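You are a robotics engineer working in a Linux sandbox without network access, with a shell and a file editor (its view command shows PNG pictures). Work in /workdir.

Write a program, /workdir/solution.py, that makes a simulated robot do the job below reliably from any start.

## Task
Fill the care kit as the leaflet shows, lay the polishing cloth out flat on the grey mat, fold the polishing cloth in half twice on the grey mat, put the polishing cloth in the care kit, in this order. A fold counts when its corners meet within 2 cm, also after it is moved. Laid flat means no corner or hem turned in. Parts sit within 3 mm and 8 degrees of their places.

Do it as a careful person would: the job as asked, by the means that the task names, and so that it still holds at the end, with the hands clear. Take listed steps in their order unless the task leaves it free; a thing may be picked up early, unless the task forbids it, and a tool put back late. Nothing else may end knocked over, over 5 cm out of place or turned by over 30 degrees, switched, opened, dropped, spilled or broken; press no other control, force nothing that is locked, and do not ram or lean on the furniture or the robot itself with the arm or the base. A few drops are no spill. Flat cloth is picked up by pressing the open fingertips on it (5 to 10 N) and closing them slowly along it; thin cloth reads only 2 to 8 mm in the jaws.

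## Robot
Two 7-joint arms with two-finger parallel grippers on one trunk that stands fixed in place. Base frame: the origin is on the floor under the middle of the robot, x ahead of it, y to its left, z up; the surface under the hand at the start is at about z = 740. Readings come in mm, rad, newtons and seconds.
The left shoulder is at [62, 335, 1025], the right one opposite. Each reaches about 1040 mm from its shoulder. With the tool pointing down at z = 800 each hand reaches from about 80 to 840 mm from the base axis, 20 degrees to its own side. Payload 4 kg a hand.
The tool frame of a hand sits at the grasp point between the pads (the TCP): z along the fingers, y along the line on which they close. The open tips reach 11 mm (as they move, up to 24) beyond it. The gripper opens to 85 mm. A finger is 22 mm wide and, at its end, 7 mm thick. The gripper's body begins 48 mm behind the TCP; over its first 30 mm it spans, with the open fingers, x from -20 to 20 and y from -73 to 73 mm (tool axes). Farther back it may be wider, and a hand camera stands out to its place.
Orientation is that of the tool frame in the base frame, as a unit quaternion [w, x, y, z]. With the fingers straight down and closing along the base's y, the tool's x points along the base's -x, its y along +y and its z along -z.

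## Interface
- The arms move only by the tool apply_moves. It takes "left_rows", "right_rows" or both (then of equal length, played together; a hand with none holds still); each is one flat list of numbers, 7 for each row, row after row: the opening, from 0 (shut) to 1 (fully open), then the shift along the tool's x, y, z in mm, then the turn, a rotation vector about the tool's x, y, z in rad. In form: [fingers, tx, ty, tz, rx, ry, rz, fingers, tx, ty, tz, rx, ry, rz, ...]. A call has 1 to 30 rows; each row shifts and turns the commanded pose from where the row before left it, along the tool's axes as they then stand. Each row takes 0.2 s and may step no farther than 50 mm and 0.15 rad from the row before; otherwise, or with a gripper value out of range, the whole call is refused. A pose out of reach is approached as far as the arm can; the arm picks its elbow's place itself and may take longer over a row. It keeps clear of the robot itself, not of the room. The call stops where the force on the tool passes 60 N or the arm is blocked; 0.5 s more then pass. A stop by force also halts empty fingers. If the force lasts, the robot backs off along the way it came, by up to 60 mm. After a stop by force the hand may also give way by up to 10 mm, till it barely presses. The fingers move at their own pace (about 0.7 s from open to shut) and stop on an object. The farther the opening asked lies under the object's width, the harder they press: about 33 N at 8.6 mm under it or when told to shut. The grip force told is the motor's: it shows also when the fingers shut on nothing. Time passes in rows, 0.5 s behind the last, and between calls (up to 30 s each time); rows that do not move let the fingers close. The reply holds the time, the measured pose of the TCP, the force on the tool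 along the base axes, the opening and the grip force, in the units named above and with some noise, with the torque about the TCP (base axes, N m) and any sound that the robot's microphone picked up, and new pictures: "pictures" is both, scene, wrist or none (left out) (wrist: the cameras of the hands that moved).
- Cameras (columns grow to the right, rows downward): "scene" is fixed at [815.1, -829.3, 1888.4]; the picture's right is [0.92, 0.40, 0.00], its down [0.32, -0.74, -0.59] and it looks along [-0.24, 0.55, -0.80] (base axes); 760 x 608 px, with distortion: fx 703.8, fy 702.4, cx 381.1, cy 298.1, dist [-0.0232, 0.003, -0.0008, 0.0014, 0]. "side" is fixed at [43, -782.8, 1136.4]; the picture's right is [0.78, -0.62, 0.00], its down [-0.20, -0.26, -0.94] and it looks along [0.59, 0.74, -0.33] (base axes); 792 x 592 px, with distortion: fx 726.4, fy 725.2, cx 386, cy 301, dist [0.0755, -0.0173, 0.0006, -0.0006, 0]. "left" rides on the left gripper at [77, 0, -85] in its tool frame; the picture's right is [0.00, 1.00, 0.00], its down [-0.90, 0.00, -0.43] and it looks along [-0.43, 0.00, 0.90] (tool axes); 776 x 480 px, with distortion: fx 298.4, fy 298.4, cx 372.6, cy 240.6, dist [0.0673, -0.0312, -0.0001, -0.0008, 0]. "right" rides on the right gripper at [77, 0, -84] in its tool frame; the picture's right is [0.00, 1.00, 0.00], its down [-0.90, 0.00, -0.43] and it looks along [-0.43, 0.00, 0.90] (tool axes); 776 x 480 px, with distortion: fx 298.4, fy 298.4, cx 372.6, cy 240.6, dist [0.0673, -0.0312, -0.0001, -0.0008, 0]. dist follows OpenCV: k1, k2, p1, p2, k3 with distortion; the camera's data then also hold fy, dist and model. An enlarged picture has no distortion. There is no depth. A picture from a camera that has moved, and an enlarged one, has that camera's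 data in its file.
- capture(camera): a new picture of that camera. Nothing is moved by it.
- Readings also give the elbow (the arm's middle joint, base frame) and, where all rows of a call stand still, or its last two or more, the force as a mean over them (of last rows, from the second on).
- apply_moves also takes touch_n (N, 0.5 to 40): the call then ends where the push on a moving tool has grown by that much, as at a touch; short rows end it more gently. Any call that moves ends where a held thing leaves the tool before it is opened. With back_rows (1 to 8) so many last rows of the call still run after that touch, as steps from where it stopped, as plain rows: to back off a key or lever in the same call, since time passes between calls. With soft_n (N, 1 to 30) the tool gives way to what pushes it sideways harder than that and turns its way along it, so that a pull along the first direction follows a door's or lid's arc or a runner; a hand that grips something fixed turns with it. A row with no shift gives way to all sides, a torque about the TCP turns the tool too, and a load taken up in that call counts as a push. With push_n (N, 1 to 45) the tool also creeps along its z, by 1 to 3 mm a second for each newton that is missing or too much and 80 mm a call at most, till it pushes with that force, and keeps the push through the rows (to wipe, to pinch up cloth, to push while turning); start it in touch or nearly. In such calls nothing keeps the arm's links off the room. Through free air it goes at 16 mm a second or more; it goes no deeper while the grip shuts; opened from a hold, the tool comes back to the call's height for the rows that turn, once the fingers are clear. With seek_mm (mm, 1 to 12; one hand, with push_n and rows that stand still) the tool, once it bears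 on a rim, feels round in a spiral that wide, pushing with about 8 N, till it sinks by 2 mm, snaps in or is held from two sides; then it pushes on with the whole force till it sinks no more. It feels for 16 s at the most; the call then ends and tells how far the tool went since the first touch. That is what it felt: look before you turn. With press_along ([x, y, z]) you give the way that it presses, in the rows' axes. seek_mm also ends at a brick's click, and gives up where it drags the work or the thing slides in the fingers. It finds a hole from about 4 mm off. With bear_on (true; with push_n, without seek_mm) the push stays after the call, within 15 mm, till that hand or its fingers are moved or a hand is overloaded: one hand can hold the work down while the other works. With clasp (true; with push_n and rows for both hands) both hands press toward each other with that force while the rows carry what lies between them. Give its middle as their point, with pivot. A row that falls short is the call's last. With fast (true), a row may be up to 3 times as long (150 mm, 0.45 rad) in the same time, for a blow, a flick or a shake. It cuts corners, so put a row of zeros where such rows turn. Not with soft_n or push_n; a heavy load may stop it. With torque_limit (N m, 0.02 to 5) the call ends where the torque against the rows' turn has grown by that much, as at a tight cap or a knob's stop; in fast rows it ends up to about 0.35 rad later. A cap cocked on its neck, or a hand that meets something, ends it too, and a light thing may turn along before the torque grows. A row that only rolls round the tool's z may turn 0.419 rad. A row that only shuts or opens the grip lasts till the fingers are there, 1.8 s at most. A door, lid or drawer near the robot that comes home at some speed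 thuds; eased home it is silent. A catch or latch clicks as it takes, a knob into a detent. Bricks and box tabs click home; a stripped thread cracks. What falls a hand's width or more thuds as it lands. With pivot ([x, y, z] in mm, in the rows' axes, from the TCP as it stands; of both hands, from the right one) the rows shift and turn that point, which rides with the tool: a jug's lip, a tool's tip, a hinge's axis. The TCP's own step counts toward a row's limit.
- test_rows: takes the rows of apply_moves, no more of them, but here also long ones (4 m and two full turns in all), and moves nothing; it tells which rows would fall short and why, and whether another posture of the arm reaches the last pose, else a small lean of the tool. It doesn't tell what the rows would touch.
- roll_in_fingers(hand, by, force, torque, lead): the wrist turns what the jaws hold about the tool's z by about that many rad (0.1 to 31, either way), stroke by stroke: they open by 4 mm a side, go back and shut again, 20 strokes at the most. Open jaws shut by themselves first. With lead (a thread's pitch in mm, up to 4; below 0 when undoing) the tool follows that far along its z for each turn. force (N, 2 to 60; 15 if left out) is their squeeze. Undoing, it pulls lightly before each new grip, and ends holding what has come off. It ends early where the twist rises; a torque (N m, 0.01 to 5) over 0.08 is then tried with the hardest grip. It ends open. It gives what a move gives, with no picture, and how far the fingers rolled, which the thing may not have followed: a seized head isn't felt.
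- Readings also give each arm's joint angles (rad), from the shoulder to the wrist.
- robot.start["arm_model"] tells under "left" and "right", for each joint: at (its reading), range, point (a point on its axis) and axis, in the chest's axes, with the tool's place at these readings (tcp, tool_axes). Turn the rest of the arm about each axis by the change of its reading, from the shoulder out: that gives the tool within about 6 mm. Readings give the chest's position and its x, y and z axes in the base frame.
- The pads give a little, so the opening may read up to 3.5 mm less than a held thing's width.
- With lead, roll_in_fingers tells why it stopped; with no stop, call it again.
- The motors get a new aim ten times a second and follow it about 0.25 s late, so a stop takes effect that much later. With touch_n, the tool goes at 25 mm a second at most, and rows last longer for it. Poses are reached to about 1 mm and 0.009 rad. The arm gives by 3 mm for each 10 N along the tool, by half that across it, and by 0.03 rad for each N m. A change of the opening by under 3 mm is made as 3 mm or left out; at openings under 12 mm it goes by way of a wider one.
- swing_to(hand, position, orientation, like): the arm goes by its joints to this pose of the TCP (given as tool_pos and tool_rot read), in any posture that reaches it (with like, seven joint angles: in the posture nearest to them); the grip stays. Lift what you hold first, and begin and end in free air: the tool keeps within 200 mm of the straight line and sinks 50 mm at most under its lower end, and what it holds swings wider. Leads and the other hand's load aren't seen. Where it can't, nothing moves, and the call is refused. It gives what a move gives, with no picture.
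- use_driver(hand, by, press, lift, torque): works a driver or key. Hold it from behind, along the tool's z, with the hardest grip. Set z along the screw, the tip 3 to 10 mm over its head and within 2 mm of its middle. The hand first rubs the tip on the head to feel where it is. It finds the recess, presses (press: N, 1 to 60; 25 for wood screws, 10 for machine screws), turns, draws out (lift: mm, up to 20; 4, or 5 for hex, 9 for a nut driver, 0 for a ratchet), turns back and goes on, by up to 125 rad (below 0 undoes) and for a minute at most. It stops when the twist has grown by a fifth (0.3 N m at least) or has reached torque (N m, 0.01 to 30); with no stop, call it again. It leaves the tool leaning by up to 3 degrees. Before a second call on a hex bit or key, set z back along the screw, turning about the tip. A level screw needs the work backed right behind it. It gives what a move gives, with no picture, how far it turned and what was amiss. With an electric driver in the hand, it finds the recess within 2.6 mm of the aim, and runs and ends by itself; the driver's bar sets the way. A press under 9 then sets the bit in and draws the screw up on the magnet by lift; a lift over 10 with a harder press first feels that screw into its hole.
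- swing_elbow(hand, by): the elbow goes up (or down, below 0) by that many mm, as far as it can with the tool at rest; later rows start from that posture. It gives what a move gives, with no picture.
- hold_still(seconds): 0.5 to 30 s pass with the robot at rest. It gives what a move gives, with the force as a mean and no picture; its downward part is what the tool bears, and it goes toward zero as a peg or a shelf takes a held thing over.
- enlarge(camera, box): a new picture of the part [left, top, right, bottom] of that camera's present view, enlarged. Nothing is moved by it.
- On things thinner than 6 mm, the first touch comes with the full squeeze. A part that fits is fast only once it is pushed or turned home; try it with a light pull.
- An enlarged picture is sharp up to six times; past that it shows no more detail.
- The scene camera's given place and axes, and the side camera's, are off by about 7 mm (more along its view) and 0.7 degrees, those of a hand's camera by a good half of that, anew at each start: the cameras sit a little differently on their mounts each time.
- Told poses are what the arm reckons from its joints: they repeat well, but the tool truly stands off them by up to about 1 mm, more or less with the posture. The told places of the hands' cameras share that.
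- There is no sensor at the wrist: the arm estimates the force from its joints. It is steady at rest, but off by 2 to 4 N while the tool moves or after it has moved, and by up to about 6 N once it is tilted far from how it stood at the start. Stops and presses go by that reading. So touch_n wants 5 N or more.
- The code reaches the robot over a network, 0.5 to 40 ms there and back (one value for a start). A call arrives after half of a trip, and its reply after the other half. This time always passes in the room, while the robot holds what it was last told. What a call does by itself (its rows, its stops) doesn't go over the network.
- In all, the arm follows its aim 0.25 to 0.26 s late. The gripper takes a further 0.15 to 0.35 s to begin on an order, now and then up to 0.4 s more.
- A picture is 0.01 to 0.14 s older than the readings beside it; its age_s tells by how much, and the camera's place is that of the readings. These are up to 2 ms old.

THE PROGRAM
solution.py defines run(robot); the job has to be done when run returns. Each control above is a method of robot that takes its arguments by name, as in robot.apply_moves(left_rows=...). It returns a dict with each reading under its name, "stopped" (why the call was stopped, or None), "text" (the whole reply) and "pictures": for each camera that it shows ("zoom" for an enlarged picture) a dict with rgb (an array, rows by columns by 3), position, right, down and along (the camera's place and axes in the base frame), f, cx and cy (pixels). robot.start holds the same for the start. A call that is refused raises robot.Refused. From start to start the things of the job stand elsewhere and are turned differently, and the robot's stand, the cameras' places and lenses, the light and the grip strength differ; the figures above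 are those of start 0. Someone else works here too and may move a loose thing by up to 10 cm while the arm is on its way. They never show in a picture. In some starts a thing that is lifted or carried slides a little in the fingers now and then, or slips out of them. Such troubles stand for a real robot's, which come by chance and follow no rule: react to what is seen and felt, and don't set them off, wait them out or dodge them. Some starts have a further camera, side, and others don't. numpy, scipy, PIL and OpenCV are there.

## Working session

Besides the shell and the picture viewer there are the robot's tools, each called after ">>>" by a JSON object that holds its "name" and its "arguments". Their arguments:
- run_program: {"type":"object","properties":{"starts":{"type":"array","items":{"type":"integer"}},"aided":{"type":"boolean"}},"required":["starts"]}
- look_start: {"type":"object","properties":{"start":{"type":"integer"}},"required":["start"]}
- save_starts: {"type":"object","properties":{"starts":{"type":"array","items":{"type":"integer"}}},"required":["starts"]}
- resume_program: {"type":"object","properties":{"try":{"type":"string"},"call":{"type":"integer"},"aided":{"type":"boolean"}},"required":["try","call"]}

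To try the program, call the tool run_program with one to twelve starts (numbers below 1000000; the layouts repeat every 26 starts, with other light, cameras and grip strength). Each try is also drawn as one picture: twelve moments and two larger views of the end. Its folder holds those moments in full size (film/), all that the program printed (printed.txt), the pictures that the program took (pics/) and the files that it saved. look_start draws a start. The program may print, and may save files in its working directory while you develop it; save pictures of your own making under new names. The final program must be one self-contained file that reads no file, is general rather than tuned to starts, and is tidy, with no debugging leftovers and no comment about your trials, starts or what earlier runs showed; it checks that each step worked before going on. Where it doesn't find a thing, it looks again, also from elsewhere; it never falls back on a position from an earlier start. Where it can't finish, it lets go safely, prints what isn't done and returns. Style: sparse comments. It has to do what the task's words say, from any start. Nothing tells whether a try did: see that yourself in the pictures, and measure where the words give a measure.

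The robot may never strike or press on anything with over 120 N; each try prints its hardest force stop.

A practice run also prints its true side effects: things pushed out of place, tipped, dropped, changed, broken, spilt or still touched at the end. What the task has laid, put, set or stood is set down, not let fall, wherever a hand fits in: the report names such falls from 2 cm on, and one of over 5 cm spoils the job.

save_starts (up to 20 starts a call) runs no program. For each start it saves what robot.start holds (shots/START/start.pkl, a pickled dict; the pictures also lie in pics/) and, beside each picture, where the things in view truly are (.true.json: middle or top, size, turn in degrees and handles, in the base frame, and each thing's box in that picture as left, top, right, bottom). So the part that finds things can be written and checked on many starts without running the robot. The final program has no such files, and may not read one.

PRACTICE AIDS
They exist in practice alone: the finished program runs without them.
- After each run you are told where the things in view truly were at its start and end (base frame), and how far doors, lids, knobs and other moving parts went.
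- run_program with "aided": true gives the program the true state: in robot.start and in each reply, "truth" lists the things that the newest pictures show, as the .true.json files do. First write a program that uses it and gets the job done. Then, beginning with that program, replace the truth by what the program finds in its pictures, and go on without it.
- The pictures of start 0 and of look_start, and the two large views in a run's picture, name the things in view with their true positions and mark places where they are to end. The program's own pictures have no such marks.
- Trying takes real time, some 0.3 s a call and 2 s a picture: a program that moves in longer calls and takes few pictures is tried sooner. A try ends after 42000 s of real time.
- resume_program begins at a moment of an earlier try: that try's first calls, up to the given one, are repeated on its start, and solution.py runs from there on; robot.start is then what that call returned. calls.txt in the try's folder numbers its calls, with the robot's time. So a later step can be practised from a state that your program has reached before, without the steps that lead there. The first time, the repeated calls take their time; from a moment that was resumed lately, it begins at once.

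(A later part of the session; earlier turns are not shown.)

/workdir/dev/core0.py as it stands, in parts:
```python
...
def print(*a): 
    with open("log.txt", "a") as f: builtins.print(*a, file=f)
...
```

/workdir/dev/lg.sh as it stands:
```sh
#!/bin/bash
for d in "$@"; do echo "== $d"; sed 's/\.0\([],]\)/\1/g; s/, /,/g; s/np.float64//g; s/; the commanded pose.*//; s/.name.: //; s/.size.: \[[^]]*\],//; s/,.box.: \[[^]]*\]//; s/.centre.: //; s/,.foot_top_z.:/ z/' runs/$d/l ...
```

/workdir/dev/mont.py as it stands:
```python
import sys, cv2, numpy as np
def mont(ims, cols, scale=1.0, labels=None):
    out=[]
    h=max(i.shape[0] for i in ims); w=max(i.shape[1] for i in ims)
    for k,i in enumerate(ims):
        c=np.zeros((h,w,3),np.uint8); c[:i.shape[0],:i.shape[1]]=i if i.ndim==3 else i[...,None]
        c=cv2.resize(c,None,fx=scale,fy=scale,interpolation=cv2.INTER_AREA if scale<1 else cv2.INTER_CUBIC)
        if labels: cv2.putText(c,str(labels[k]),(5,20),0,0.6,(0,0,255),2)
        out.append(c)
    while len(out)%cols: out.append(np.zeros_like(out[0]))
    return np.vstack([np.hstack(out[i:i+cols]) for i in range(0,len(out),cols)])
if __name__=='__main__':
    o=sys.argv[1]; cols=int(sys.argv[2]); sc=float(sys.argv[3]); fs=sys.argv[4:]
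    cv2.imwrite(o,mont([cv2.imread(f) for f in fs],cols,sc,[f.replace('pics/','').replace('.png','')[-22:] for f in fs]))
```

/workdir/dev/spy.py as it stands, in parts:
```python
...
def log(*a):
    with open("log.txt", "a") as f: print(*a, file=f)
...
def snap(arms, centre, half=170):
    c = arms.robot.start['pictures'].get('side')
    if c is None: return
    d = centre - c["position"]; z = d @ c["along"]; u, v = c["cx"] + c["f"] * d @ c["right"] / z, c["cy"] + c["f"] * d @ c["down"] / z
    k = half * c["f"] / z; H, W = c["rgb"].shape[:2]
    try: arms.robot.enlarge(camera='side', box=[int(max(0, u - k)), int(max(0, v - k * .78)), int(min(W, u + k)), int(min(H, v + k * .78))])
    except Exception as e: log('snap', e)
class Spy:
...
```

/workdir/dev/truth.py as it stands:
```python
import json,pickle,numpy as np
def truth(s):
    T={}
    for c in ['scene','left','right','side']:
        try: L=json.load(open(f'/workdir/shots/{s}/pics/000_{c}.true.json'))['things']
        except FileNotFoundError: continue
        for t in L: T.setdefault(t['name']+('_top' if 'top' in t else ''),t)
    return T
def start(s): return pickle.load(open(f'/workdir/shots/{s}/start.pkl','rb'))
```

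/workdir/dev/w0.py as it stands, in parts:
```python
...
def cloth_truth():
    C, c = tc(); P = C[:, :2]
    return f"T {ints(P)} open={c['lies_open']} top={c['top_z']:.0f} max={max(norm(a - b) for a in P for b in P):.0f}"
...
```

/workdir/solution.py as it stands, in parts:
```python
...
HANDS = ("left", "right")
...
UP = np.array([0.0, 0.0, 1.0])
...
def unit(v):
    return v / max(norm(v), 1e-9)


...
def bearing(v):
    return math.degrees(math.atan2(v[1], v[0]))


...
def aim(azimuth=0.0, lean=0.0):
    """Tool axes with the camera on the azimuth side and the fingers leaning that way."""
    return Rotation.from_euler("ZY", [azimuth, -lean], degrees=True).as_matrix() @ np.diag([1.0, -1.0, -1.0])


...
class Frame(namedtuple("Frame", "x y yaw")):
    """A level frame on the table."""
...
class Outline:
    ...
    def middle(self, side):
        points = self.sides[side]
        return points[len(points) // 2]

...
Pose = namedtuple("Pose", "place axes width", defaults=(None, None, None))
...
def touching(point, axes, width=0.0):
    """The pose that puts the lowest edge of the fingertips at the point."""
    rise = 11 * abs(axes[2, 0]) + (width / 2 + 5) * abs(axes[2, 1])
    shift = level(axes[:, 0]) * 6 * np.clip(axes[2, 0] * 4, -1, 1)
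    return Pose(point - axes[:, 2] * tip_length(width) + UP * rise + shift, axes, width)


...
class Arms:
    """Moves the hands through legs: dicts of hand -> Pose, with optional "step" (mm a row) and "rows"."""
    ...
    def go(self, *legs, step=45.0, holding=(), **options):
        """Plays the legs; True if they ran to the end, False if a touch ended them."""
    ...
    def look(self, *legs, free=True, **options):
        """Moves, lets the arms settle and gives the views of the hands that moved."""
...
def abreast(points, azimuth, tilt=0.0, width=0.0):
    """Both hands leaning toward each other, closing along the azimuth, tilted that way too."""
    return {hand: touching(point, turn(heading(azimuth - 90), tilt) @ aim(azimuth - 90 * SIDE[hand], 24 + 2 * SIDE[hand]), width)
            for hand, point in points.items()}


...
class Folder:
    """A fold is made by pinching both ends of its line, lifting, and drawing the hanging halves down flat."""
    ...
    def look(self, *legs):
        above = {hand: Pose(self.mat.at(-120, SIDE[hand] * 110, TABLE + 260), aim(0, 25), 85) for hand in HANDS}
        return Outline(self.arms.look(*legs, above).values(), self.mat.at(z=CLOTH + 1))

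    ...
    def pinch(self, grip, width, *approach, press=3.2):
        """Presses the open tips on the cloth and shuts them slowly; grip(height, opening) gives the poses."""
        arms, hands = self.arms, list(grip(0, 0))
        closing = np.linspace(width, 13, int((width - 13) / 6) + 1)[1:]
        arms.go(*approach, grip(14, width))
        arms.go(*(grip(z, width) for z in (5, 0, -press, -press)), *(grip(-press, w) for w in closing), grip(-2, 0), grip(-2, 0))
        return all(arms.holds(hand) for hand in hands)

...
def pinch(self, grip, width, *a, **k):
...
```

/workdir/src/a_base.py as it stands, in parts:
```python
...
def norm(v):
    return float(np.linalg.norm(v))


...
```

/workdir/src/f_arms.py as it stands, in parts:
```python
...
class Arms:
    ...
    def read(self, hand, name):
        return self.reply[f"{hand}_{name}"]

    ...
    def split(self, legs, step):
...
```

View /workdir/view/a.png

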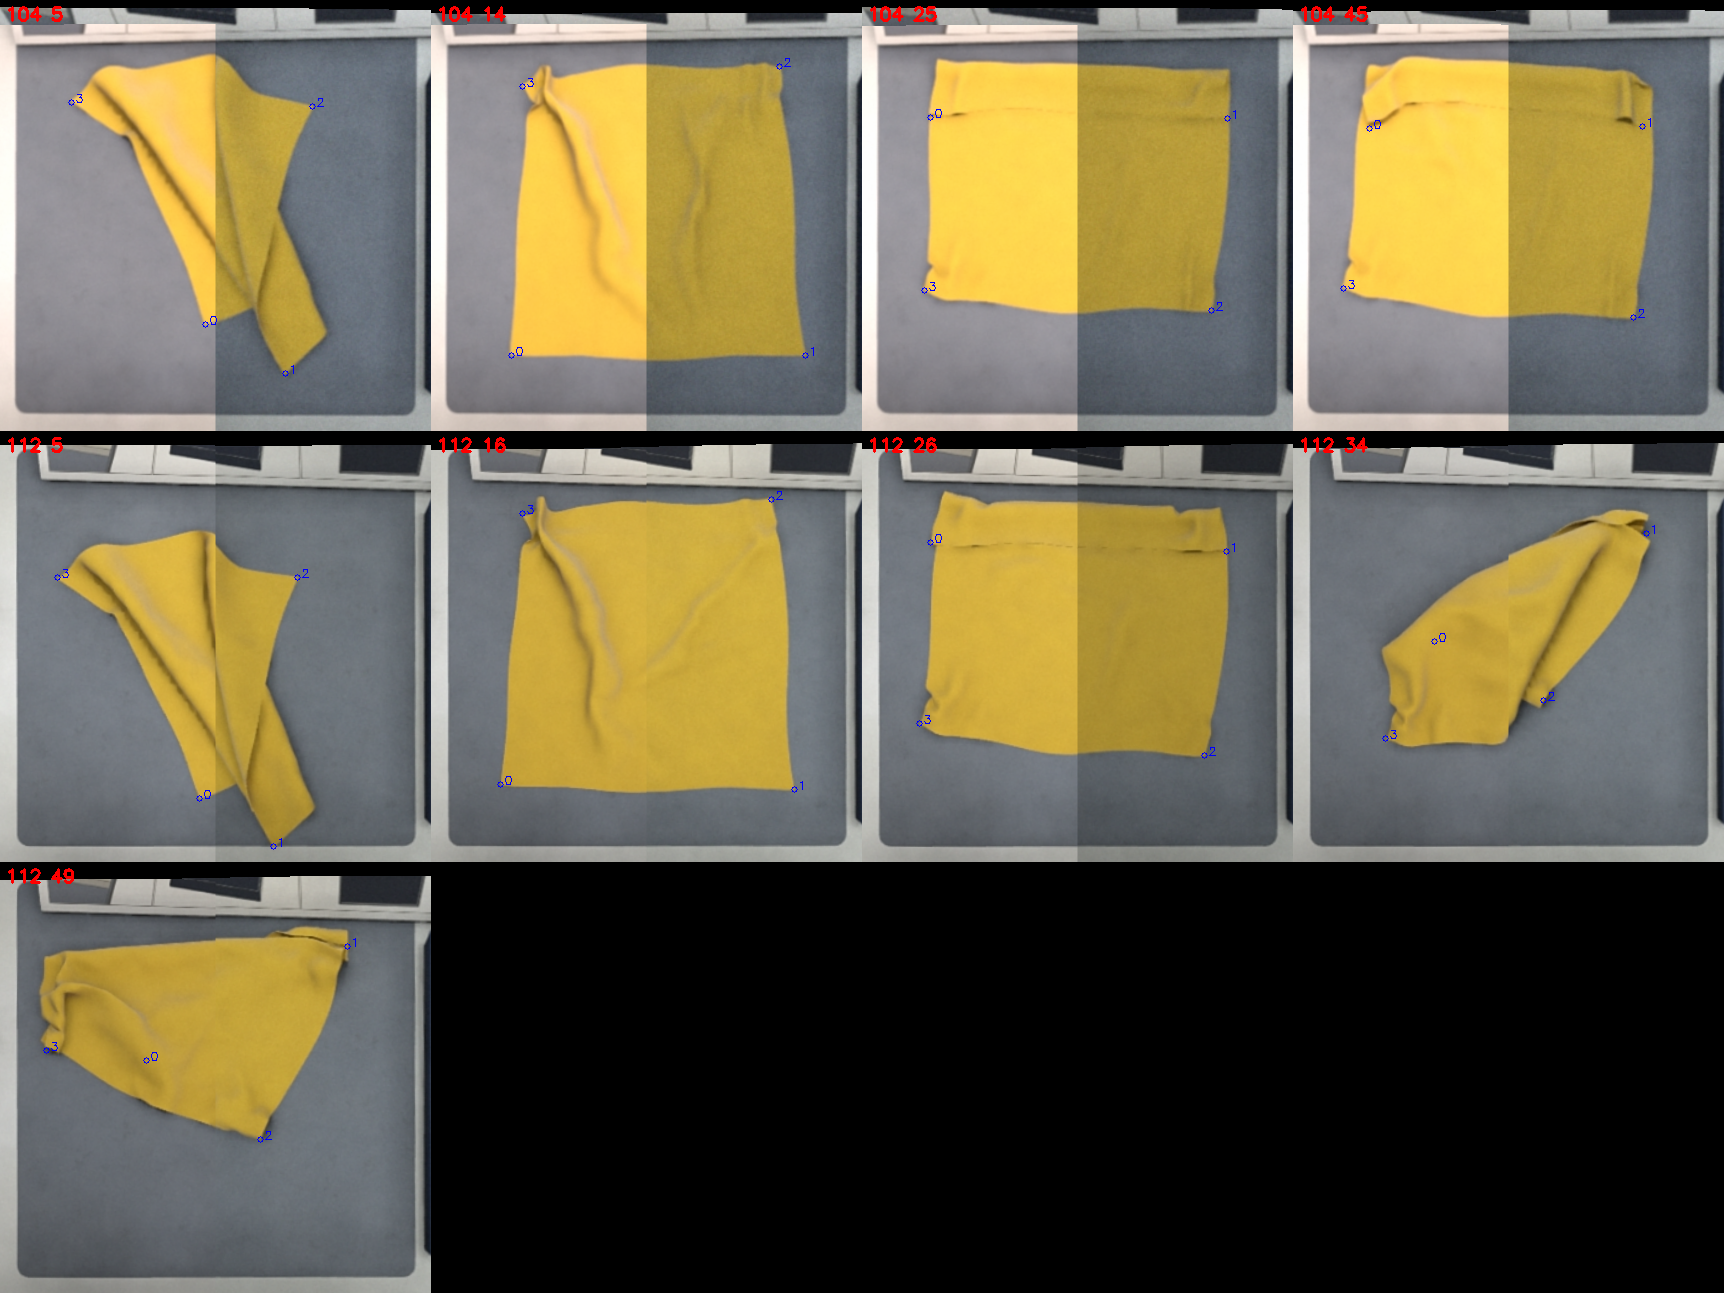

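```bash
cd /workdir; for s in 105 106 107 108 111 115 118 119 120; do echo "== $s"; bash dev/lg.sh 020_start$s | grep -v '^==\|^cal\|<' | awk '/fold_once/&&!f{f=1; print prev} f{print} {prev=$0}' | head -12 | cut -c1-150; done
```

```text
== 105
  [19] see A=0.952 L=[291,296,297,293] tips=[89,98,90,85] T [[569,137],[573,-165],[872,-151],[860,143]] open=0.99 top=747 max=421
[19] t=63.4 fold_once
   pinch 36 l=2.4/7 r=7.6/19
   unjam 0 l=2.4/6 r=7.2/22
   unjam 1 l=2.4/6 r=2.0/35
  [27] see A=0.503 L=[299,153,297,146] tips=[106,106,89,98] T [[560,-102],[568,-115],[847,-5],[839,-8]] open=0.53 top=751 max=303
[27] t=93.6 flatten
  [28] see A=0.503 L=[299,153,297,146] tips=[106,106,88,98] T [[560,-102],[568,-115],[847,-5],[839,-8]] open=0.53 top=751 max=303
[28] t=95.0 shake_out
   pinch 31 l=85.2/0 r=2.0/34
  [36] see A=0.368 L=[144,186,178,222] tips=[94,108] T [[856,-151],[870,-153],[742,3],[694,-6]] open=0.39 top=780 max=229
[36] t=120.4 shake_out
== 106
  [18] see A=0.948 L=[288,296,298,294] tips=[88,100,90,88] T [[520,132],[526,-170],[824,-150],[807,145]] open=0.98 top=746 max=422
[18] t=62.1 fold_once
   pinch 36 l=2.4/3 r=7.7/16
   unjam 1 l=2.4/2 r=2.1/26
  [25] see A=0.501 L=[297,153,298,146] tips=[104,103,94,96] T [[513,-101],[521,-114],[799,-2],[790,-7]] open=0.52 top=755 max=303
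[25] t=90.5 fold_twice
   pinch 50 l=4.5/3 r=3.1/3
   overhang [137,144] true far up/low [120,135] near up/low [123,145]
  [30] see A=0.488 L=[285,155,290,145] tips=[101,101,83,91] T [[514,-92],[522,-109],[793,-4],[789,0]] open=0.51 top=753 max=293
   pinch 56 l=3.5/4 r=2.8/5
   overhang [135,144] true far up/low [119,134] near up/low [120,146]
  [35] see A=0.466 L=[262,150,279,146] tips=[114,91,103,85,91] T [[507,-79],[527,-102],[787,4],[784,9]] open=0.49 top=760 max=292
== 107
  [21] see A=0.954 L=[289,298,301,294] tips=[89,94,88,87] T [[564,134],[571,-168],[872,-150],[854,146]] open=0.99 top=746 max=423
[21] t=65.2 fold_once
   pinch 36 l=2.4/5 r=8.0/16
   unjam 2 l=2.4/4 r=7.7/15
   unjam 0 l=2.4/4 r=8.3/7
  [29] see A=0.495 L=[301,147,301,143] tips=[91,95,99,92] T [[568,-107],[570,-115],[851,-3],[843,-5]] open=0.52 top=752 max=302
[29] t=99.9 flatten
  [30] see A=0.495 L=[301,147,300,143] tips=[91,92,95,99] T [[568,-107],[570,-115],[851,-3],[843,-5]] open=0.52 top=752 max=302
[30] t=101.3 shake_out
   pinch 31 l=3.6/4 r=84.8/0
  [38] see A=0.291 L=[144,173,76,255] tips=[123,100,96] T [[712,116],[712,105],[664,-52],[670,-63]] open=0.3 top=777 max=184
[38] t=130.8 spread
== 108
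  [21] see A=0.950 L=[291,297,298,295] tips=[86,100,87,84] T [[468,194],[469,-108],[769,-98],[760,197]] open=0.99 top=746 max=422
[21] t=60.3 fold_once
   pinch 36 l=3.7/3 r=8.2/15
   unjam 0 l=3.7/3 r=8.5/8
   unjam 1 l=3.7/2 r=7.1/26
  [29] see A=0.493 L=[300,145,299,144] tips=[95,104,92,94] T [[465,-108],[468,-113],[747,-2],[742,-7]] open=0.52 top=753 max=301
[29] t=93.6 fold_twice
   pinch 50 l=2.7/25 r=3.1/8
   overhang [137,140] true far up/low [127,136] near up/low [128,142]
  [37] see A=0.271 L=[145,150,153,156] tips=[103,105,98,91,121] T [[719,-67],[700,-82],[705,-57],[715,-43]] open=0.28 top=759 max=42
[37] t=123.6 stow
   pinch 60 l=5.4/5 r=4.8/4
== 111
  [19] see A=0.935 L=[289,296,285,295] tips=[85,97,90,86] T [[424,92],[428,-210],[715,-208],[714,89]] open=0.97 top=755 max=418
[19] t=61.4 fold_once
   pinch 36 l=2.0/21 r=2.0/43
  [25] see A=0.479 L=[297,147,298,138] tips=[86,111,90,93] T [[415,-118],[415,-116],[695,-12],[692,-19]] open=0.5 top=751 max=299
[25] t=91.3 flatten
  [26] see A=0.479 L=[296,147,298,138] tips=[86,110,91,92] T [[415,-118],[415,-116],[695,-12],[692,-19]] open=0.5 top=751 max=299
[26] t=92.6 shake_out
   pinch 37 l=85.2/0 r=2.8/11
  [34] see A=0.427 L=[295,79,283,127] tips=[115,95,95] T [[513,-63],[507,-81],[709,-213],[685,-193]] open=0.45 top=763 max=247
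[34] t=124.0 shake_out
   pinch 36 l=2.8/11 r=85.2/0
  [42] see A=0.418 L=[148,206,131,271] tips=[103,100,110] T [[635,24],[609,33],[468,-114],[500,-98]] open=0.44 top=762 max=217
== 115
  [20] see A=0.959 L=[289,297,302,294] tips=[93,92,94,89] T [[522,194],[518,-107],[820,-101],[813,195]] open=0.99 top=747 max=422
[20] t=63.2 fold_once
   pinch 36 l=7.0/17 r=2.2/6
   unjam 1 l=5.5/26 r=2.2/6
  [27] see A=0.488 L=[301,148,300,142] tips=[97,102,93,88] T [[516,-109],[512,-107],[797,-4],[793,-11]] open=0.51 top=753 max=303
[27] t=90.2 flatten
  [28] see A=0.488 L=[301,149,300,141] tips=[99,103,93,87] T [[516,-109],[512,-107],[797,-4],[793,-11]] open=0.51 top=753 max=303
[28] t=91.5 shake_out
   pinch 30 l=3.3/3 r=85.1/0
  [36] see A=0.343 L=[236,146,246,73] tips=[120,93,113,89] T [[578,-10],[615,-64],[767,83],[722,84]] open=0.36 top=784 max=211
[36] t=121.1 spread
   pinch 38 l=2.2/11 r=2.2/11
== 118
  [18] see A=0.951 L=[286,297,298,292] tips=[88,98,90,87] T [[418,237],[425,-65],[724,-42],[705,250]] open=0.99 top=748 max=421
[18] t=59.3 fold_once
   pinch 36 l=6.7/16 r=2.9/5
   unjam 1 l=2.0/35 r=2.9/4
  [25] see A=0.489 L=[299,145,299,146] tips=[91,92,104,93] T [[413,-88],[411,-92],[692,12],[691,10]] open=0.51 top=751 max=300
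[25] t=85.5 fold_twice
   pinch 50 l=3.5/4 r=4.9/4
   overhang [136,131] true far up/low [123,134] near up/low [126,132]
  [33] see A=0.255 L=[149,149,152,143] tips=[95,120,83,117] T [[680,-76],[670,-81],[667,-63],[678,-57]] open=0.28 top=769 max=25
[33] t=114.9 stow
   pinch 60 l=5.5/7 r=6.4/15
   unjam 1 l=5.5/6 r=4.3/35
== 119
  [18] see A=0.926 L=[287,297,279,295] tips=[85,91,93,88] T [[417,131],[446,-170],[726,-150],[707,148]] open=0.97 top=755 max=418
[18] t=60.8 fold_once
   pinch 36 l=1.9/9 r=1.9/44
  [24] see A=0.480 L=[296,143,297,145] tips=[92,100,95,85] T [[413,-106],[414,-106],[695,-5],[690,-8]] open=0.51 top=752 max=300
[24] t=92.4 flatten
  [25] see A=0.480 L=[297,143,297,145] tips=[91,98,96,86] T [[413,-106],[414,-106],[695,-5],[690,-8]] open=0.51 top=752 max=300
[25] t=93.8 shake_out
   pinch 27 l=85.2/0 r=2.9/7
  [33] see A=0.305 L=[281,139,234,25] tips=[115,101,100] T [[523,-17],[500,-30],[698,-142],[663,-108]] open=0.33 top=773 max=227
[33] t=125.7 spread
   pinch 38 l=2.4/20 r=2.9/19
  [47] see A=0.284 L=[135,250,76,270] tips=[105,114,93,110,96] T [[568,106],[566,102],[688,-159],[678,-130]] open=0.29 top=777 max=291
== 120
  [19] see A=0.943 L=[290,298,292,293] tips=[88,106,85,87] T [[413,137],[425,-163],[720,-139],[704,153]] open=0.98 top=748 max=422
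[19] t=62.9 fold_once
   pinch 36 l=2.0/24 r=8.2/11
   unjam 0 l=2.0/25 r=7.1/18
   unjam 1 l=2.0/25 r=2.0/25
  [27] see A=0.497 L=[300,146,298,144] tips=[92,117,85,87] T [[418,-100],[413,-106],[694,-2],[694,3]] open=0.52 top=751 max=301
[27] t=91.6 fold_twice
   pinch 50 l=5.1/6 r=2.4/25
   overhang [146,141] true far up/low [127,142] near up/low [126,143]
  [32] see A=0.483 L=[283,146,289,144] tips=[103,120,84,85] T [[410,-85],[415,-97],[690,-1],[690,8]] open=0.5 top=759 max=295
   pinch 56 l=2.4/25 r=7.5/11
   unjam 0 l=2.4/25 r=2.4/10
```

```bash
cd /workdir; nproc; free -g | head -2; cat dev/z2.py | sed -n 1,200p | cut -c1-220 | head -130
```

```text
2
               total        used        free      shared  buff/cache   available
Mem:               3           0           3           0           0           3
# ---- cloth (aided experiment)
CLOTH = TABLE + 1
def corners():
    c = TRUTH['polishing cloth']; return np.array([level(p, CLOTH) for p in c['own_corners']])
def check(arms, mat, tag, *legs):
    arms.look(*legs, {h: Pose(mat.at(-120, SIDE[h] * 110, TABLE + 260), aim(0, 25), 85) for h in HANDS})
    c = TRUTH['polishing cloth']; log('   cloth', tag, c['own_corners'], c['lies_open'], c['top_z']); return corners()
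def lifted(poses, height): return {h: p._replace(place=p.place + UP * height) for h, p in poses.items()}
def gather(arms, points, axes, width, *before, press=3.2, tries=2):
    def at(z, w): return {h: touching(p + UP * z, axes[h], w) for h, p in points.items()}
    arms.go(*before, at(14, width))
    closing = [at(-press, w) for w in np.linspace(width, 13, int((width - 13) / 6) + 1)[1:]]
    arms.go(*(at(z, width) for z in (5, 0, -press, -press)), *closing, at(-press * 0.6, 0), at(-press * 0.6, 0)); say(arms, 'gather', *points)
    missed = {h: p for h, p in points.items() if not arms.holds(h)}
    if missed and not tries: raise Trouble("missed")
    if missed: gather(arms, missed, axes, width + 8, {h: touching(p + UP * 14, axes[h]) for h, p in missed.items()}, press=press, tries=tries - 1)
def pull(arms): return (arms.read("right", "contact_force")[1] - arms.read("left", "contact_force")[1]) / 2
def spread(arms, mat, C, width=38):
    a = bearing(C[2] - C[3]); edge = {"left": a + 30, "right": bearing(C[0] - C[2]) - 64}; tips = {"left": C[3], "right": C[2]}
    points = {h: tips[h] + heading(edge[h]) * (width / 2 + 12.5) + heading(edge[h] - SIDE[h] * 90) * 12 for h in HANDS}
    az = {h: edge[h] + SIDE[h] * 90 for h in HANDS}; axes = {h: aim(az[h], least_lean(h, points[h] + UP * 40, az[h], 10)) for h in HANDS}
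    gather(arms, points, axes, width, {h: touching(points[h] + UP * 100, axes[h], width) for h in HANDS})
    def both(x, z, half, lean=20, w=0): return {h: touching(mat.at(x, SIDE[h] * half, TABLE + z), aim(mat.yaw, lean), w) for h in HANDS}
    half = 132 - width
    arms.go({h: arms.moved(h, vec(-10, 0, 40)) for h in HANDS}, both(-70, 220, half - 4), both(-170, 305, half), {**both(-170, 305, half), "rows": 3}, holding=HANDS)
    slack = pull(arms)
    for _ in range(9):
        half += 3; arms.go(both(-170, 305, half), {**both(-170, 305, half), "rows": 2}, holding=HANDS)
        if pull(arms) - slack > 3: break
    log('half', half)
    lean = max(least_lean(h, mat.at(120, SIDE[h] * (half + 25), TABLE + 30), mat.yaw, 20) for h in HANDS)
    arms.go(both(-165, 275, half), both(-60, 170, half), both(40, 70, half), both(95, 16, half, lean), {**both(120, 6, half, lean), "step": 10}, step=35, holding=HANDS)
    wide = width + 12
    arms.go(*(both(120, z, half, lean) for z in (4, -1.4, -1.4)), *(both(120, -1.4, half + w / 2, lean, w) for w in [*np.linspace(0, wide, 6)[1:], wide, wide]),
            *(both(120, z, half + wide / 2, lean, wide) for z in (4, 13, 31)))
def tug(arms, left, right, outward):
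    ends = {"left": left, "right": right}; across = unit(left - right); lack = max(0, 302 - norm(left - right))
    out = np.cross(across, UP) * np.sign(outward)
    points = {h: ends[h] - out * 9 - across * SIDE[h] * 11 for h in HANDS}
    axes = {h: aim(0, least_lean(h, points[h] + out * 15 + UP * 30, 0, 12)) for h in HANDS}
    def both(s, z): return {h: touching(points[h] + (across * SIDE[h] * lack / 2 + out * abs(outward)) * s + UP * z, axes[h]) for h in HANDS}
    arms.go(both(0, 25), {**both(0, -1.8), "step": 9}, both(0, -1.8), {**both(1, -1.8), "rows": 5}, both(1, -1.8), {**both(1, 25), "step": 10})
def lay(arms, grip, length, lead):
    """grip(distance from the end, height, share of the way) gives the poses of both hands."""
    arms.go(grip(length + lead, length + 6, 0), grip(length - 4, length - 24, 0.2), grip(length / 2 + 2, 0.43 * length, 0.55),
            grip(15, 10, 1), {**grip(0, 4, 1), "step": 10}, step=25, holding=HANDS); say(arms, 'laid', *HANDS)
    def opened(poses): return {h: p._replace(width=14) for h, p in poses.items()}
    arms.go({**opened(grip(0, 8, 1)), "rows": 3}, {**opened(grip(-34, 24, 1)), "step": 12}, opened(grip(-20, 120, 1)))
def fold_once(arms, mat, C, tilts, width=36):
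    near, far = (C[0] + C[1]) / 2, (C[2] + C[3]) / 2; way = unit(far - near); az = bearing(way)
    points = {"left": far - way * 9, "right": near + way * 13}; half = norm(points["left"] - points["right"]) / 2
    lean = {"left": least_lean("left", points["left"] + UP * 100, az, 10), "right": 5}; axes = {h: aim(az, lean[h]) for h in HANDS}
    gather(arms, points, axes, width, {h: touching(points[h] + vec(0, SIDE[h] * 100, 140), axes[h], width) for h in HANDS}, {h: touching(points[h] + UP * 60, axes[h], width) for h in HANDS})
    drag = -70; end = vec(mat.x - 50, np.clip(70, mat.y - 5, mat.y + 125), CLOTH)
    def grip(s, z, share):
        return {h: touching(end + heading(drag) * s + heading(drag + 90) * SIDE[h] * half + UP * z,
                            turn(heading(drag - 90), np.interp(share, (0, 1), tilts[h])) @ aim(drag + 90, lean[h])) for h in HANDS}
    arms.go({h: arms.moved(h, UP * 110) for h in HANDS}, grip(182, 150, 0), step=35, holding=HANDS)
    lay(arms, grip, 132, 50)
    return {"left": arms.moved("left", vec(0, 80, 40)), "right": arms.moved("right", vec(0, -80, 40))}
def abreast(azimuth, tilt):
    return {h: turn(heading(azimuth - 90), tilt) @ aim(azimuth - 90 * SIDE[h], 24 + 2 * SIDE[h]) for h in HANDS}
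def pair(centre, azimuth, half, tilt, width=0.0):
    return {h: touching(centre + heading(azimuth + 90) * SIDE[h] * half, axes, width) for h, axes in abreast(azimuth, tilt).items()}
def tilt_range(centre, azimuth, half):
    return [t for t in range(0, 56, 2) if all(in_reach(h, p) for h, p in pair(centre, azimuth, half, t).items())] or [30]
def lay_square(arms, end, azimuth, half, length, lead, most, clearance):
    way = heading(azimuth)
    first = min(tilt_range(end + way * (length + lead) + UP * (length + clearance), azimuth, half))
    last = min(most, max(tilt_range(end - way * 34 + UP * 20, azimuth, half))); log('tilts', first, last)
    def grip(s, z, share): return pair(end + way * s + UP * z, azimuth, half, first + (last - first) * share)
    arms.look(grip(length + lead, length + clearance, 0), step=30, holding=HANDS); snap(arms, end + way * (length + lead) + UP * 70)
    c = TRUTH['polishing cloth']; log('   cloth hang', c['own_corners']); say(arms, 'hang', *HANDS)
    lay(arms, grip, length, lead)
    return last
def fold_twice(arms, mat, C, width, inset):
    far, near = (C[2] + C[3]) / 2, (C[0] + C[1]) / 2; az = bearing(far - near); left = heading(az + 90); middle = (far + near) / 2
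    edge = min((C[0] + C[3]) @ left, (C[1] + C[2]) @ left) / 2 - middle @ left
    points = {"right": middle + left * (edge + inset) + UP, "left": middle + left * 135 + UP}; half = norm(points["left"] - points["right"]) / 2
    log('edge', edge, 'half', half, 'az', az)
    axes = abreast(az, 0)
    gather(arms, points, axes, width, {h: touching(points[h] + UP * 70, axes[h], width) for h in HANDS})
    length = 150 - width / 2; end = vec(np.clip(575, mat.x - 60, mat.x - 20), np.clip(0, mat.y - 90, mat.y + 90), CLOTH)
    arms.look({h: arms.moved(h, UP * 50) for h in HANDS}, step=25, holding=HANDS); say(arms, 'lift', *HANDS)
    arms.go({h: arms.moved(h, UP * (length - 50)) for h in HANDS}, step=35, holding=HANDS)
    tilt = lay_square(arms, end, 0, half, length, 48, 44, 22)
    return end - heading(0) * (width / 2 - 2), half, tilt
def stow(arms, kit, apex, half, tilt, width=36):
    def low(x, z, w): return pair(apex + vec(x + math.cos(math.radians(tilt)) * w / 2, 0, z), 0, half, tilt, w)
    arms.go(pair(apex + UP * 110, 0, half + 25, tilt, width), low(-18, 40, width), {**low(-18, 0, width), "step": 10}, {**low(12, 0, width), "step": 8},
            {**low(18, 0, 12), "rows": 5}, low(18, 1, 0), low(18, 1, 0)); say(arms, 'scoop', *HANDS)
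    arms.go({h: arms.moved(h, vec(50, 0, 170)) for h in HANDS}, step=30, holding=HANDS)
    lay_square(arms, kit.at(-204, 0, KIT_FLOOR + 1), kit.yaw, half, 128, 25, 28, 45)
VAR = {0: (50, 14), 1: (58, 14), 2: (50, 19), 3: (58, 19)}
def cloth(arms, mat, kit):
    v = VAR[startno() % 4]; log(v)
    spread(arms, mat, check(arms, mat, 'start'))
    C = check(arms, mat, 'spread'); tug(arms, C[3], C[2], 12)
    C = check(arms, mat, 'tug')
    if norm(C[0] - C[1]) < 294: tug(arms, C[0], C[1], -3); C = check(arms, mat, 'tug near')
    C = check(arms, mat, 'fold1', fold_once(arms, mat, C, {"left": (25, 42), "right": (0, 32)}))
    found = fold_twice(arms, mat, C, *v); check(arms, mat, 'fold2'); snap(arms, found[0] + vec(70, 0, 0))
    stow(arms, kit, *found)
    arms.look({"left": Pose(mat.at(-100, 50, TABLE + 260), aim(0, 25), 85), "right": Pose(kit.at(-200, 0, TABLE + 180), aim(0, 25), 85)}); snap(arms, kit.at(-120, 0))
    c = TRUTH['polishing cloth']; log('   cloth kit', c['own_corners'], c['lies_open'], c['top_z'])
def survey(arms):
    arms.go({h: Pose(level(arms.goal[h].place, TABLE + 320)) for h in HANDS}, *({**a, **b} for a, b in zip(*(arms.facing(h, 0) for h in HANDS))))
    views = arms.look({h: Pose(vec(480, SIDE[h] * 230, TABLE + 340), aim(0, 32), 85) for h in HANDS})
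    mat = find_mat(list(views.values())); kit = find_kit(views["right"], vec(700, -300, 0), (250, 250)); views = list(views.items())
    for az, y in ((-60, 40), (60, -20)):
        views += arms.look({"right": Pose(kit.at(-110, y, TABLE + 150), aim(az, 25)), "left": Pose(mat.at(-110, 200 + az, TABLE + 230), aim(-az, 25))}).items()
    mat, kit, e = calibrate(views, arms.mounts, mat, kit); log('cal', mat, kit, e, arms.mounts, TRUTH['grey mat_top']['top'])
    return mat, kit
def run(robot):
    robot = Spy(robot); arms = Arms(robot); mat, kit = survey(arms); mode = MODES.get(startno(), 'pc')
    try:
        if 'p' in mode: fill(arms, mat, kit)
        if 'c' in mode: cloth(arms, mat, kit)
    except Trouble as e:
        log('TROUBLE', repr(e)); say(arms, 'trouble', *HANDS); arms.go({h: Pose() for h in HANDS}, pictures='both'); log(TRUTH)
```

```bash
cd /workdir; cat dev/folds.py; ls runs | sed 's/_.*//' | uniq -c | tr '\n' ' '; for d in runs/01[5-9]_*; do grep -H -B12 "cloth fold1" $d/log.txt 2>/dev/null | grep -E "gather|cloth fold1" | tail -2 | python3 -c "
import sys,re,numpy as np
L=sys.stdin.read().split('\n')
if len(L)>2:
    w=re.findall(r' w=([\d.]+)',L[0]); C=np.array(eval(re.search(r'(\[\[.*\]\])',L[1])[1]))[:,:2]
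    a=(C[2]+C[3]-C[0]-C[1]); a=a/np.linalg.norm(a); r=np.array([a[1],-a[0]])
    print('$d'[5:],w,'near across/along',round((C[1]-C[0])@r),round((C[1]-C[0])@a),'far',round((C[2]-C[3])@r),round((C[2]-C[3])@a))
"; done
```

```text
import sys,re,glob,numpy as np
np.set_printoptions(precision=0,suppress=True,linewidth=170)
def u(v): return v/np.linalg.norm(v)
for run in sys.argv[1:]:
  for d in sorted(glob.glob(f'/workdir/runs/{run}_start*'),key=lambda s:int(s.split('start')[-1])):
    try: L=open(d+'/log.txt').read().split('\n')
    except: continue
    out=d.split('/')[-1]+' '
    for l in L:
        m=re.match(r'\s*cloth (\w+(?: near)?) (\[\[.*\]\])(.*)',l)
        if not m: continue
        C=np.array(eval(m[2]))[:,:2]; tag=m[1]
        if tag.startswith('tug'): out+=f" | {tag} "+str(np.array([np.linalg.norm(C[i]-C[(i+1)%4]) for i in range(4)]))
        if tag=='fold1':
            w=u(C[2]+C[3]-C[0]-C[1]); n=np.array([-w[1],w[0]])
            out+=" | f1 near"+str(np.array([(C[1]-C[0])@w,(C[1]-C[0])@n]))+" far"+str(np.array([(C[2]-C[3])@w,(C[2]-C[3])@n]))+" L%.0f %.0f"%(np.linalg.norm(C[0]-C[3]),np.linalg.norm(C[1]-C[2]))
        if tag in('fold2','kit'):
            out+=f" | {tag} max %.0f "%max(np.linalg.norm(a-b) for a in C for b in C)+''.join(str(c) for c in C-C.mean(0))
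    print(re.sub(r' +',' ',out).replace('.',''))
      1 003       1 004       1 005       3 006      12 007       6 008       6 009       1 010       6 011       1 012       1 013       6 014       8 015       1 016      12 017      10 018      12 019      12 020 015_start15 ['2.5', '2.2'] near across/along 0 -9 far -2 0
015_start4 ['7.5', '8.0'] near across/along 0 -6 far -8 3
015_start7 ['7.2', '2.0'] near across/along 20 8 far -7 17
018_start0 ['2.0', '7.7'] near across/along -6 -10 far -1 -3
018_start1 ['6.9', '8.1'] near across/along 8 2 far -10 11
018_start11 ['2.3', '2.3'] near across/along 2 -3 far 0 2
018_start14 ['2.8', '8.0'] near across/along -7 -11 far 0 0
018_start19 ['2.4', '7.2'] near across/along 8 -2 far -1 8
018_start7 ['2.0', '2.0'] near across/along -5 -4 far -5 -2
019_start0 ['2.0', '7.1'] near across/along -5 -10 far -1 -2
019_start1 ['3.3', '3.3'] near across/along 7 25 far -45 42
019_start11 ['2.3', '2.0'] near across/along 1 -7 far -2 3
019_start15 ['6.8', '7.6'] near across/along -5 -3 far -11 16
019_start19 ['2.4', '7.6'] near across/along -8 -11 far -8 10
019_start2 ['2.0', '4.0'] near across/along 0 -9 far 0 -1
019_start22 ['7.8', '2.2'] near across/along 16 13 far 9 22
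019_start3 ['2.1', '6.8'] near across/along -8 -15 far 0 -6
019_start6 ['2.3', '6.7'] near across/along -7 -13 far 0 -2
019_start7 ['2.0', '7.6'] near across/along -8 -12 far -2 -3
```

```bash
cd /workdir; python dev/top.py a.png 4 020_start118:18,25,33 020_start108:29,37 020_start106:25,30 020_start120:27 2>&1 | tail -3; ls runs/020_start118/pics | tail -8; tail -5 runs/020_start118/log.txt | cut -c1-200
```

```text
132_right.json
132_right.png
133_left.json
133_left.png
133_right.json
133_right.png
133_scene.json
133_scene.png
[91] t=304.5 shake_out
   pinch 30 l=84.7/0 r=3.2/34
  [99] see A=0.266 L=[34, 270, 62, 278] tips=[127, 117, 94, 109, 124] T [[533, 132], [620, 57], [724, -8], [670, 59]] open=0.29 top=785 max=237
TROUBLE Trouble('the cloth would not lie flat')
[99] t=330.8 trouble | l p=[443.9, 200.2, 1000.7] F=[-0.4, 1.1, -0.5] w=84.7 gf=0.0 | r p=[444.5, -20.9, 1000.1] F=[2.1, 1.3, 1.0] w=85.3 gf=0.0
```

View /workdir/view/a.png

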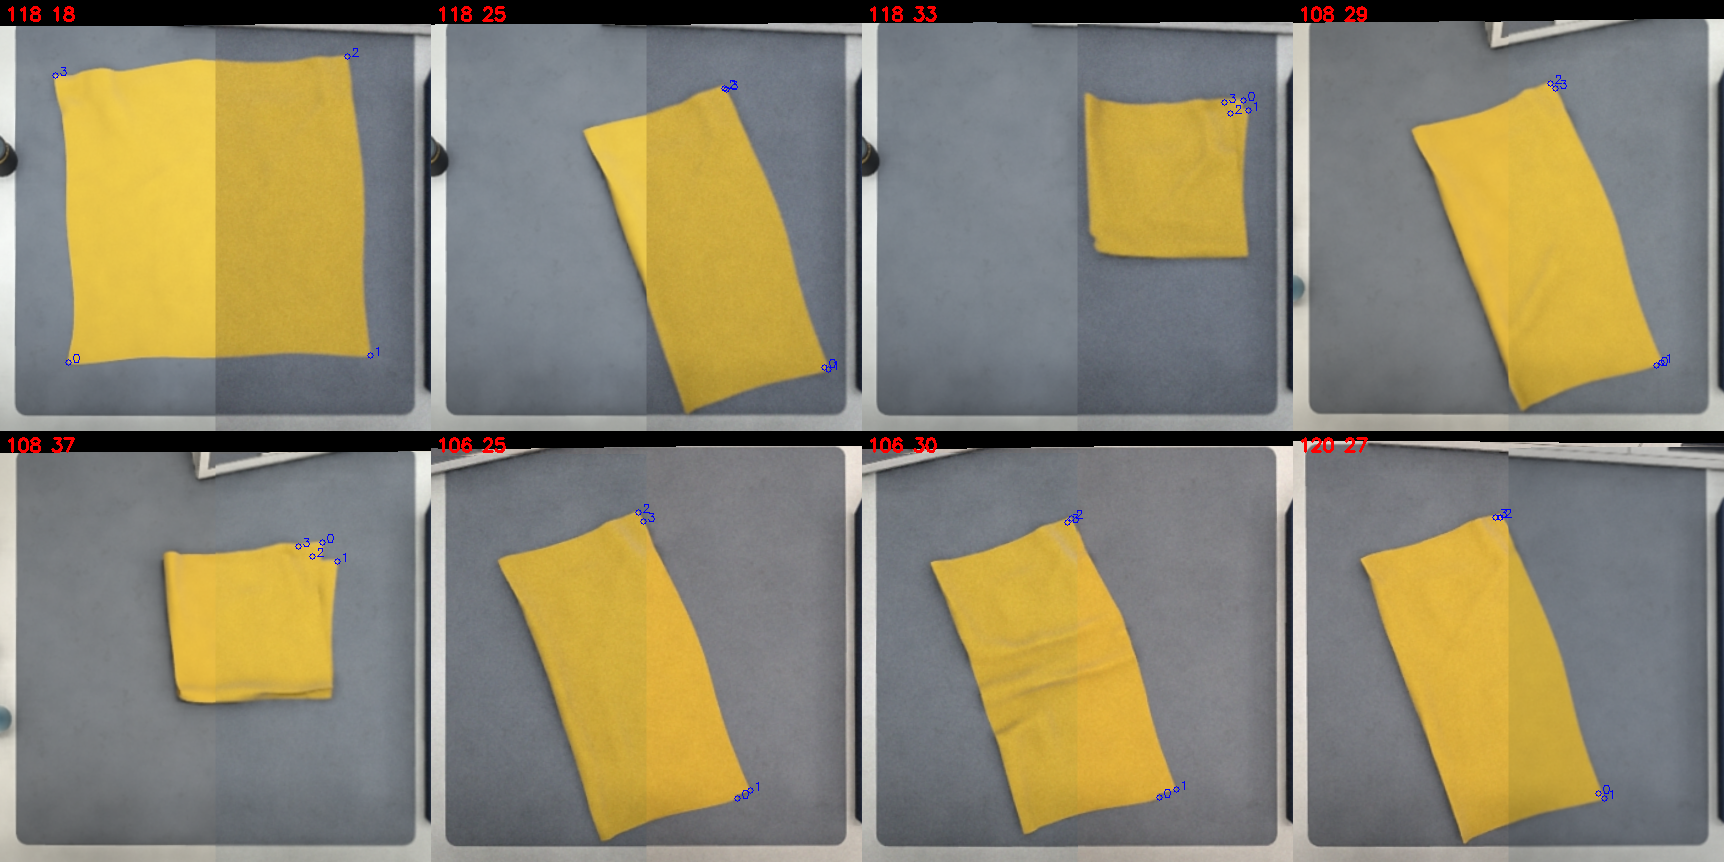

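```bash
cd /workdir; for s in 106 108 118 120; do ls runs/020_start$s/pics | grep -c side; head -1 runs/020_start$s/log.txt; done; sed -n 20,30p runs/020_start108/calls.txt | cut -c1-150; grep -n "" runs/020_start118/calls.txt | sed -n 22,28p | cut -c1-150; cat dev/fake.py dev/t7.py
```

```text
2
cal [665, -9, 0] [665.0, -10.0, 740.0] {'left': array([-0.4,  3.4,  1.2, -0.1,  2.6, -0.2]), 'right': array([-3.8, -0.1,  0.1,  2. , -1.2, -2.3])}
2
cal [615, 40, 0] [615.0, 40.0, 740.0] {'left': array([ 2.4,  3.2, -1.1, -0.5,  0.7, -0.5]), 'right': array([ 0. , -0.7, -0.2, -1.2,  1.8, -1.1])}
2
cal [564, 91, 0] [565.0, 90.0, 740.0] {'left': array([-0.2,  0.9, -2.1, -2.3, -0.1,  0.5]), 'right': array([-1.6,  0.6,  5.9,  1.1, -1.9, -1.7])}
2
cal [565, -10, 0] [565.0, -10.0, 740.0] {'left': array([ 0.6,  6.4, -7.3,  4.3, -1.1,  0.1]), 'right': array([-0.9, -2.7, -0.6,  0.8, -1. , -2.2])}
20 58.6 s apply_moves
21 60.3 s apply_moves
22 65.2 s apply_moves
23 73.6 s apply_moves
24 80.2 s apply_moves
25 82.5 s apply_moves
26 85.1 s apply_moves
27 88.4 s apply_moves
28 91.1 s apply_moves
29 93.6 s apply_moves
30 98.2 s apply_moves
22:22 76.6 s apply_moves
23:23 79.9 s apply_moves
24:24 82.4 s apply_moves
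25:25 85.5 s apply_moves
26:26 90.4 s apply_moves
27:27 99.5 s apply_moves
28:28 100.4 s apply_moves
"""Kinematic stand-in for the robot, to catch plain bugs before a run."""
import sys,os,pickle,numpy as np
from scipy.spatial.transform import Rotation as R
sys.path.insert(0,'/workdir/dev')
class Fake:
    class Refused(Exception): pass
    def __init__(s,start):
        s.start=start; s.r=dict(start); s.rows=0; s.calls=0; s.script=[]
    def apply_moves(s,left_rows=None,right_rows=None,**k):
        r=dict(s.r); s.calls+=1
        if left_rows and right_rows: assert len(left_rows)==len(right_rows)
        for h,rows in(('left',left_rows),('right',right_rows)):
            if not rows: continue
            rows=np.array(rows).reshape(-1,7); assert 1<=len(rows)<=30 and np.isfinite(rows).all(); n=len(rows)
            p=np.array(r[h+'_tool_pos']); q=r[h+'_tool_rot']; A=R.from_quat([*q[1:],q[0]])
            for w in rows:
                assert np.linalg.norm(w[1:4])<=50 and np.linalg.norm(w[4:])<=.15
                p=p+A.apply(w[1:4]); A=A*R.from_rotvec(w[4:])
            q=A.as_quat(); r[h+'_tool_pos']=p.tolist(); r[h+'_tool_rot']=[q[3],*q[:3]]; r[h+'_grip_width']=max(2.4,w[0]*85)
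        r['t']=round(r['t']+n*.2+.5,1); r['stopped']=None; r['text']=''; r['pictures']={}
        if k.get('pictures'): r['pictures']=s.script.pop(0) if s.script else s.last
        if r['pictures']: s.last=r['pictures']
        s.r=r; return r
exec(open('/workdir/dev/off.py').read())
from fake import Fake
from truth import start
os.makedirs('/tmp/start0',exist_ok=True); os.chdir('/tmp/start0'); open('log.txt','w')
F={k:(r,T) for k,r,T in frames('018_start0')}
def pics(k): return {c:{**p,'rgb':np.array(Image.open(p['file']).convert('RGB'))} for c,p in F[k][0]['pictures'].items()}
exec(open('/workdir/solution.py').read()); TRUTH.update(F[5][1])
class View(View):
    def hide_hand(self,*a): pass
rb=Fake(start(0)); rb.script=[pics(k) for k in (2,3,4,5,14,16,16,22,22,22,22,22,22,22,22,31,39,22,22,31,5)]
run(rb); print(open('log.txt').read())
```

```bash
cd /workdir; cat > dev/v0.py <<'EOF'
def resumed(robot, text):
    robot = Spy(robot); arms = Arms(robot)
    m = eval(re.search(r"cal (\[.*?\])", text)[1]); M = eval(re.search(r"(\{'left.*?\})", text)[1], {'array': np.array})
    for h in HANDS: arms.mounts[h][:] = M[h]
    log(text); mat = Frame(*m); return arms, Folder(arms, mat, Frame(mat.x + 92, mat.y - 322, 0))
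CAL118 = "cal [564.5, 90.5, 0] [565.0, 90.0, 740.0] {'left': array([-0.2,  0.9, -2.1, -2.3, -0.1,  0.5]), 'right': array([-1.6,  0.6,  5.9,  1.1, -1.9, -1.7])}"
EOF
cat > dev/v1.py <<'EOF'
def run(robot):
    arms, f = resumed(robot, CAL118); strip = f.look()
    folded, free = strip.middle(0), strip.middle(2); across = unit(folded - free); azimuth = bearing(across) - 90
    point = folded - across * 12 + UP
    def grip(z, w): return abreast({"left": point + UP * z}, azimuth, 0, w)
    arms.go({"right": touching(free - across * 70 + UP * 25, aim(azimuth + 90, 45), 70)})
    f.pinch(grip, 44, grip(70, 44))
    for z, back in ((50, 0), (80, 0), (105, 0), (125, 10), (145, 20)):
        arms.look({**abreast({"left": point + UP * z - across * back}, azimuth), "right": Pose()}, step=15)
        snap(arms, (folded + free) / 2 + UP * 50); log(z, cloth_truth())
EOF
cat src/[a-h]_*.py dev/spy.py dev/w0.py dev/v0.py dev/v1.py > solution.py
```

```text
(no output)
```

>>> {"name": "resume_program", "arguments": {"try": "020_start118", "call": 25, "aided": true}}

```text
start 118: the program ran to its end; ended at 110 s after 9 calls; force stops 0; side effects: ck cloth is still touched; picture: runs/021_start118/film.png
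truly, at the start (base frame, mm): link tube middle [388.0, 343.0, 769.0], turned 60.0 degrees; cleaner bottle middle [617.0, 380.0, 776.0], turned 22.0 degrees; polish tin middle [444.0, 495.0, 754.0], turned 142.0 degrees; black loupe middle [621.0, 303.0, 757.0], turned -77.0 degrees; polishing cloth middle [592.0, 107.0, 748.0], its own corners [[471.0, 107.0, 741.0], [433.0, 33.0, 742.0], [697.0, 27.0, 742.0], [673.0, 272.0, 743.0]], 44% lying open; grey mat top [565.0, 90.0, 740.0], turned -90.0 degrees; care kit top [507.0, -232.0, 745.0], turned -90.0 degrees; care kit middle [545.0, -232.0, 753.0], turned -90.0 degrees
truly, at the end (base frame, mm): link tube middle [388.0, 343.0, 769.0], turned 60.0 degrees; cleaner bottle middle [617.0, 380.0, 776.0], turned 22.0 degrees; polish tin middle [444.0, 495.0, 754.0], turned 142.0 degrees; black loupe middle [621.0, 303.0, 757.0], turned -77.0 degrees; polishing cloth middle [523.0, 42.0, 812.0], its own corners [[483.0, 3.0, 741.0], [500.0, 6.0, 742.0], [585.0, 18.0, 742.0], [586.0, 26.0, 741.0]], 12% lying open; grey mat top [565.0, 90.0, 740.0], turned -90.0 degrees; care kit top [507.0, -232.0, 745.0], turned -90.0 degrees; care kit middle [545.0, -232.0, 753.0], turned -90.0 degrees; care kit leaflet middle [842.0, -79.0, 873.0], turned -93.0 degrees
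```

```bash
cd /workdir; d=$(ls -d runs/021*); echo $d; cat $d/log.txt; ls $d/pics | grep png | tr '\n' ' '
```

```text
runs/021_start118
cal [564.5, 90.5, 0] [565.0, 90.0, 740.0] {'left': array([-0.2,  0.9, -2.1, -2.3, -0.1,  0.5]), 'right': array([-1.6,  0.6,  5.9,  1.1, -1.9, -1.7])}
  [1] see A=0.490 L=[299, 145, 299, 146] tips=[92, 103, 93, 91] T [[413, -88], [411, -92], [692, 12], [691, 10]] open=0.51 top=751 max=300
   pinch 44 l=4.9/4 r=70.8/0
50 T [[415, -61], [414, -59], [661, 33], [663, 30]] open=0.41 top=811 max=264
80 T [[427, -42], [430, -41], [639, 33], [641, 30]] open=0.33 top=841 max=226
105 T [[446, -24], [461, -23], [618, 32], [620, 30]] open=0.24 top=866 max=182
125 T [[463, -13], [480, -12], [610, 30], [610, 28]] open=0.17 top=886 max=153
145 T [[483, 3], [500, 6], [585, 18], [586, 26]] open=0.12 top=906 max=106
039_left.png 039_right.png 040_left.png 040_right.png 046_left.png 046_right.png 047_left.png 047_right.png 048_left.png 048_right.png 049_left.png 049_right.png 050_left.png 050_right.png 
```

```bash
cd /workdir; d=runs/021_start118; ls $d/film; python dev/mont.py view/a.png 3 0.75 $d/pics/04[6-9]_right.png $d/pics/050_right.png $(ls $d/film/*.png | tail -1)
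```

```text
00_0s.png
01_13s.png
02_18s.png
03_33s.png
04_40s.png
05_51s.png
06_57s.png
07_71s.png
08_77s.png
09_92s.png
10_104s.png
11_110s.png
```

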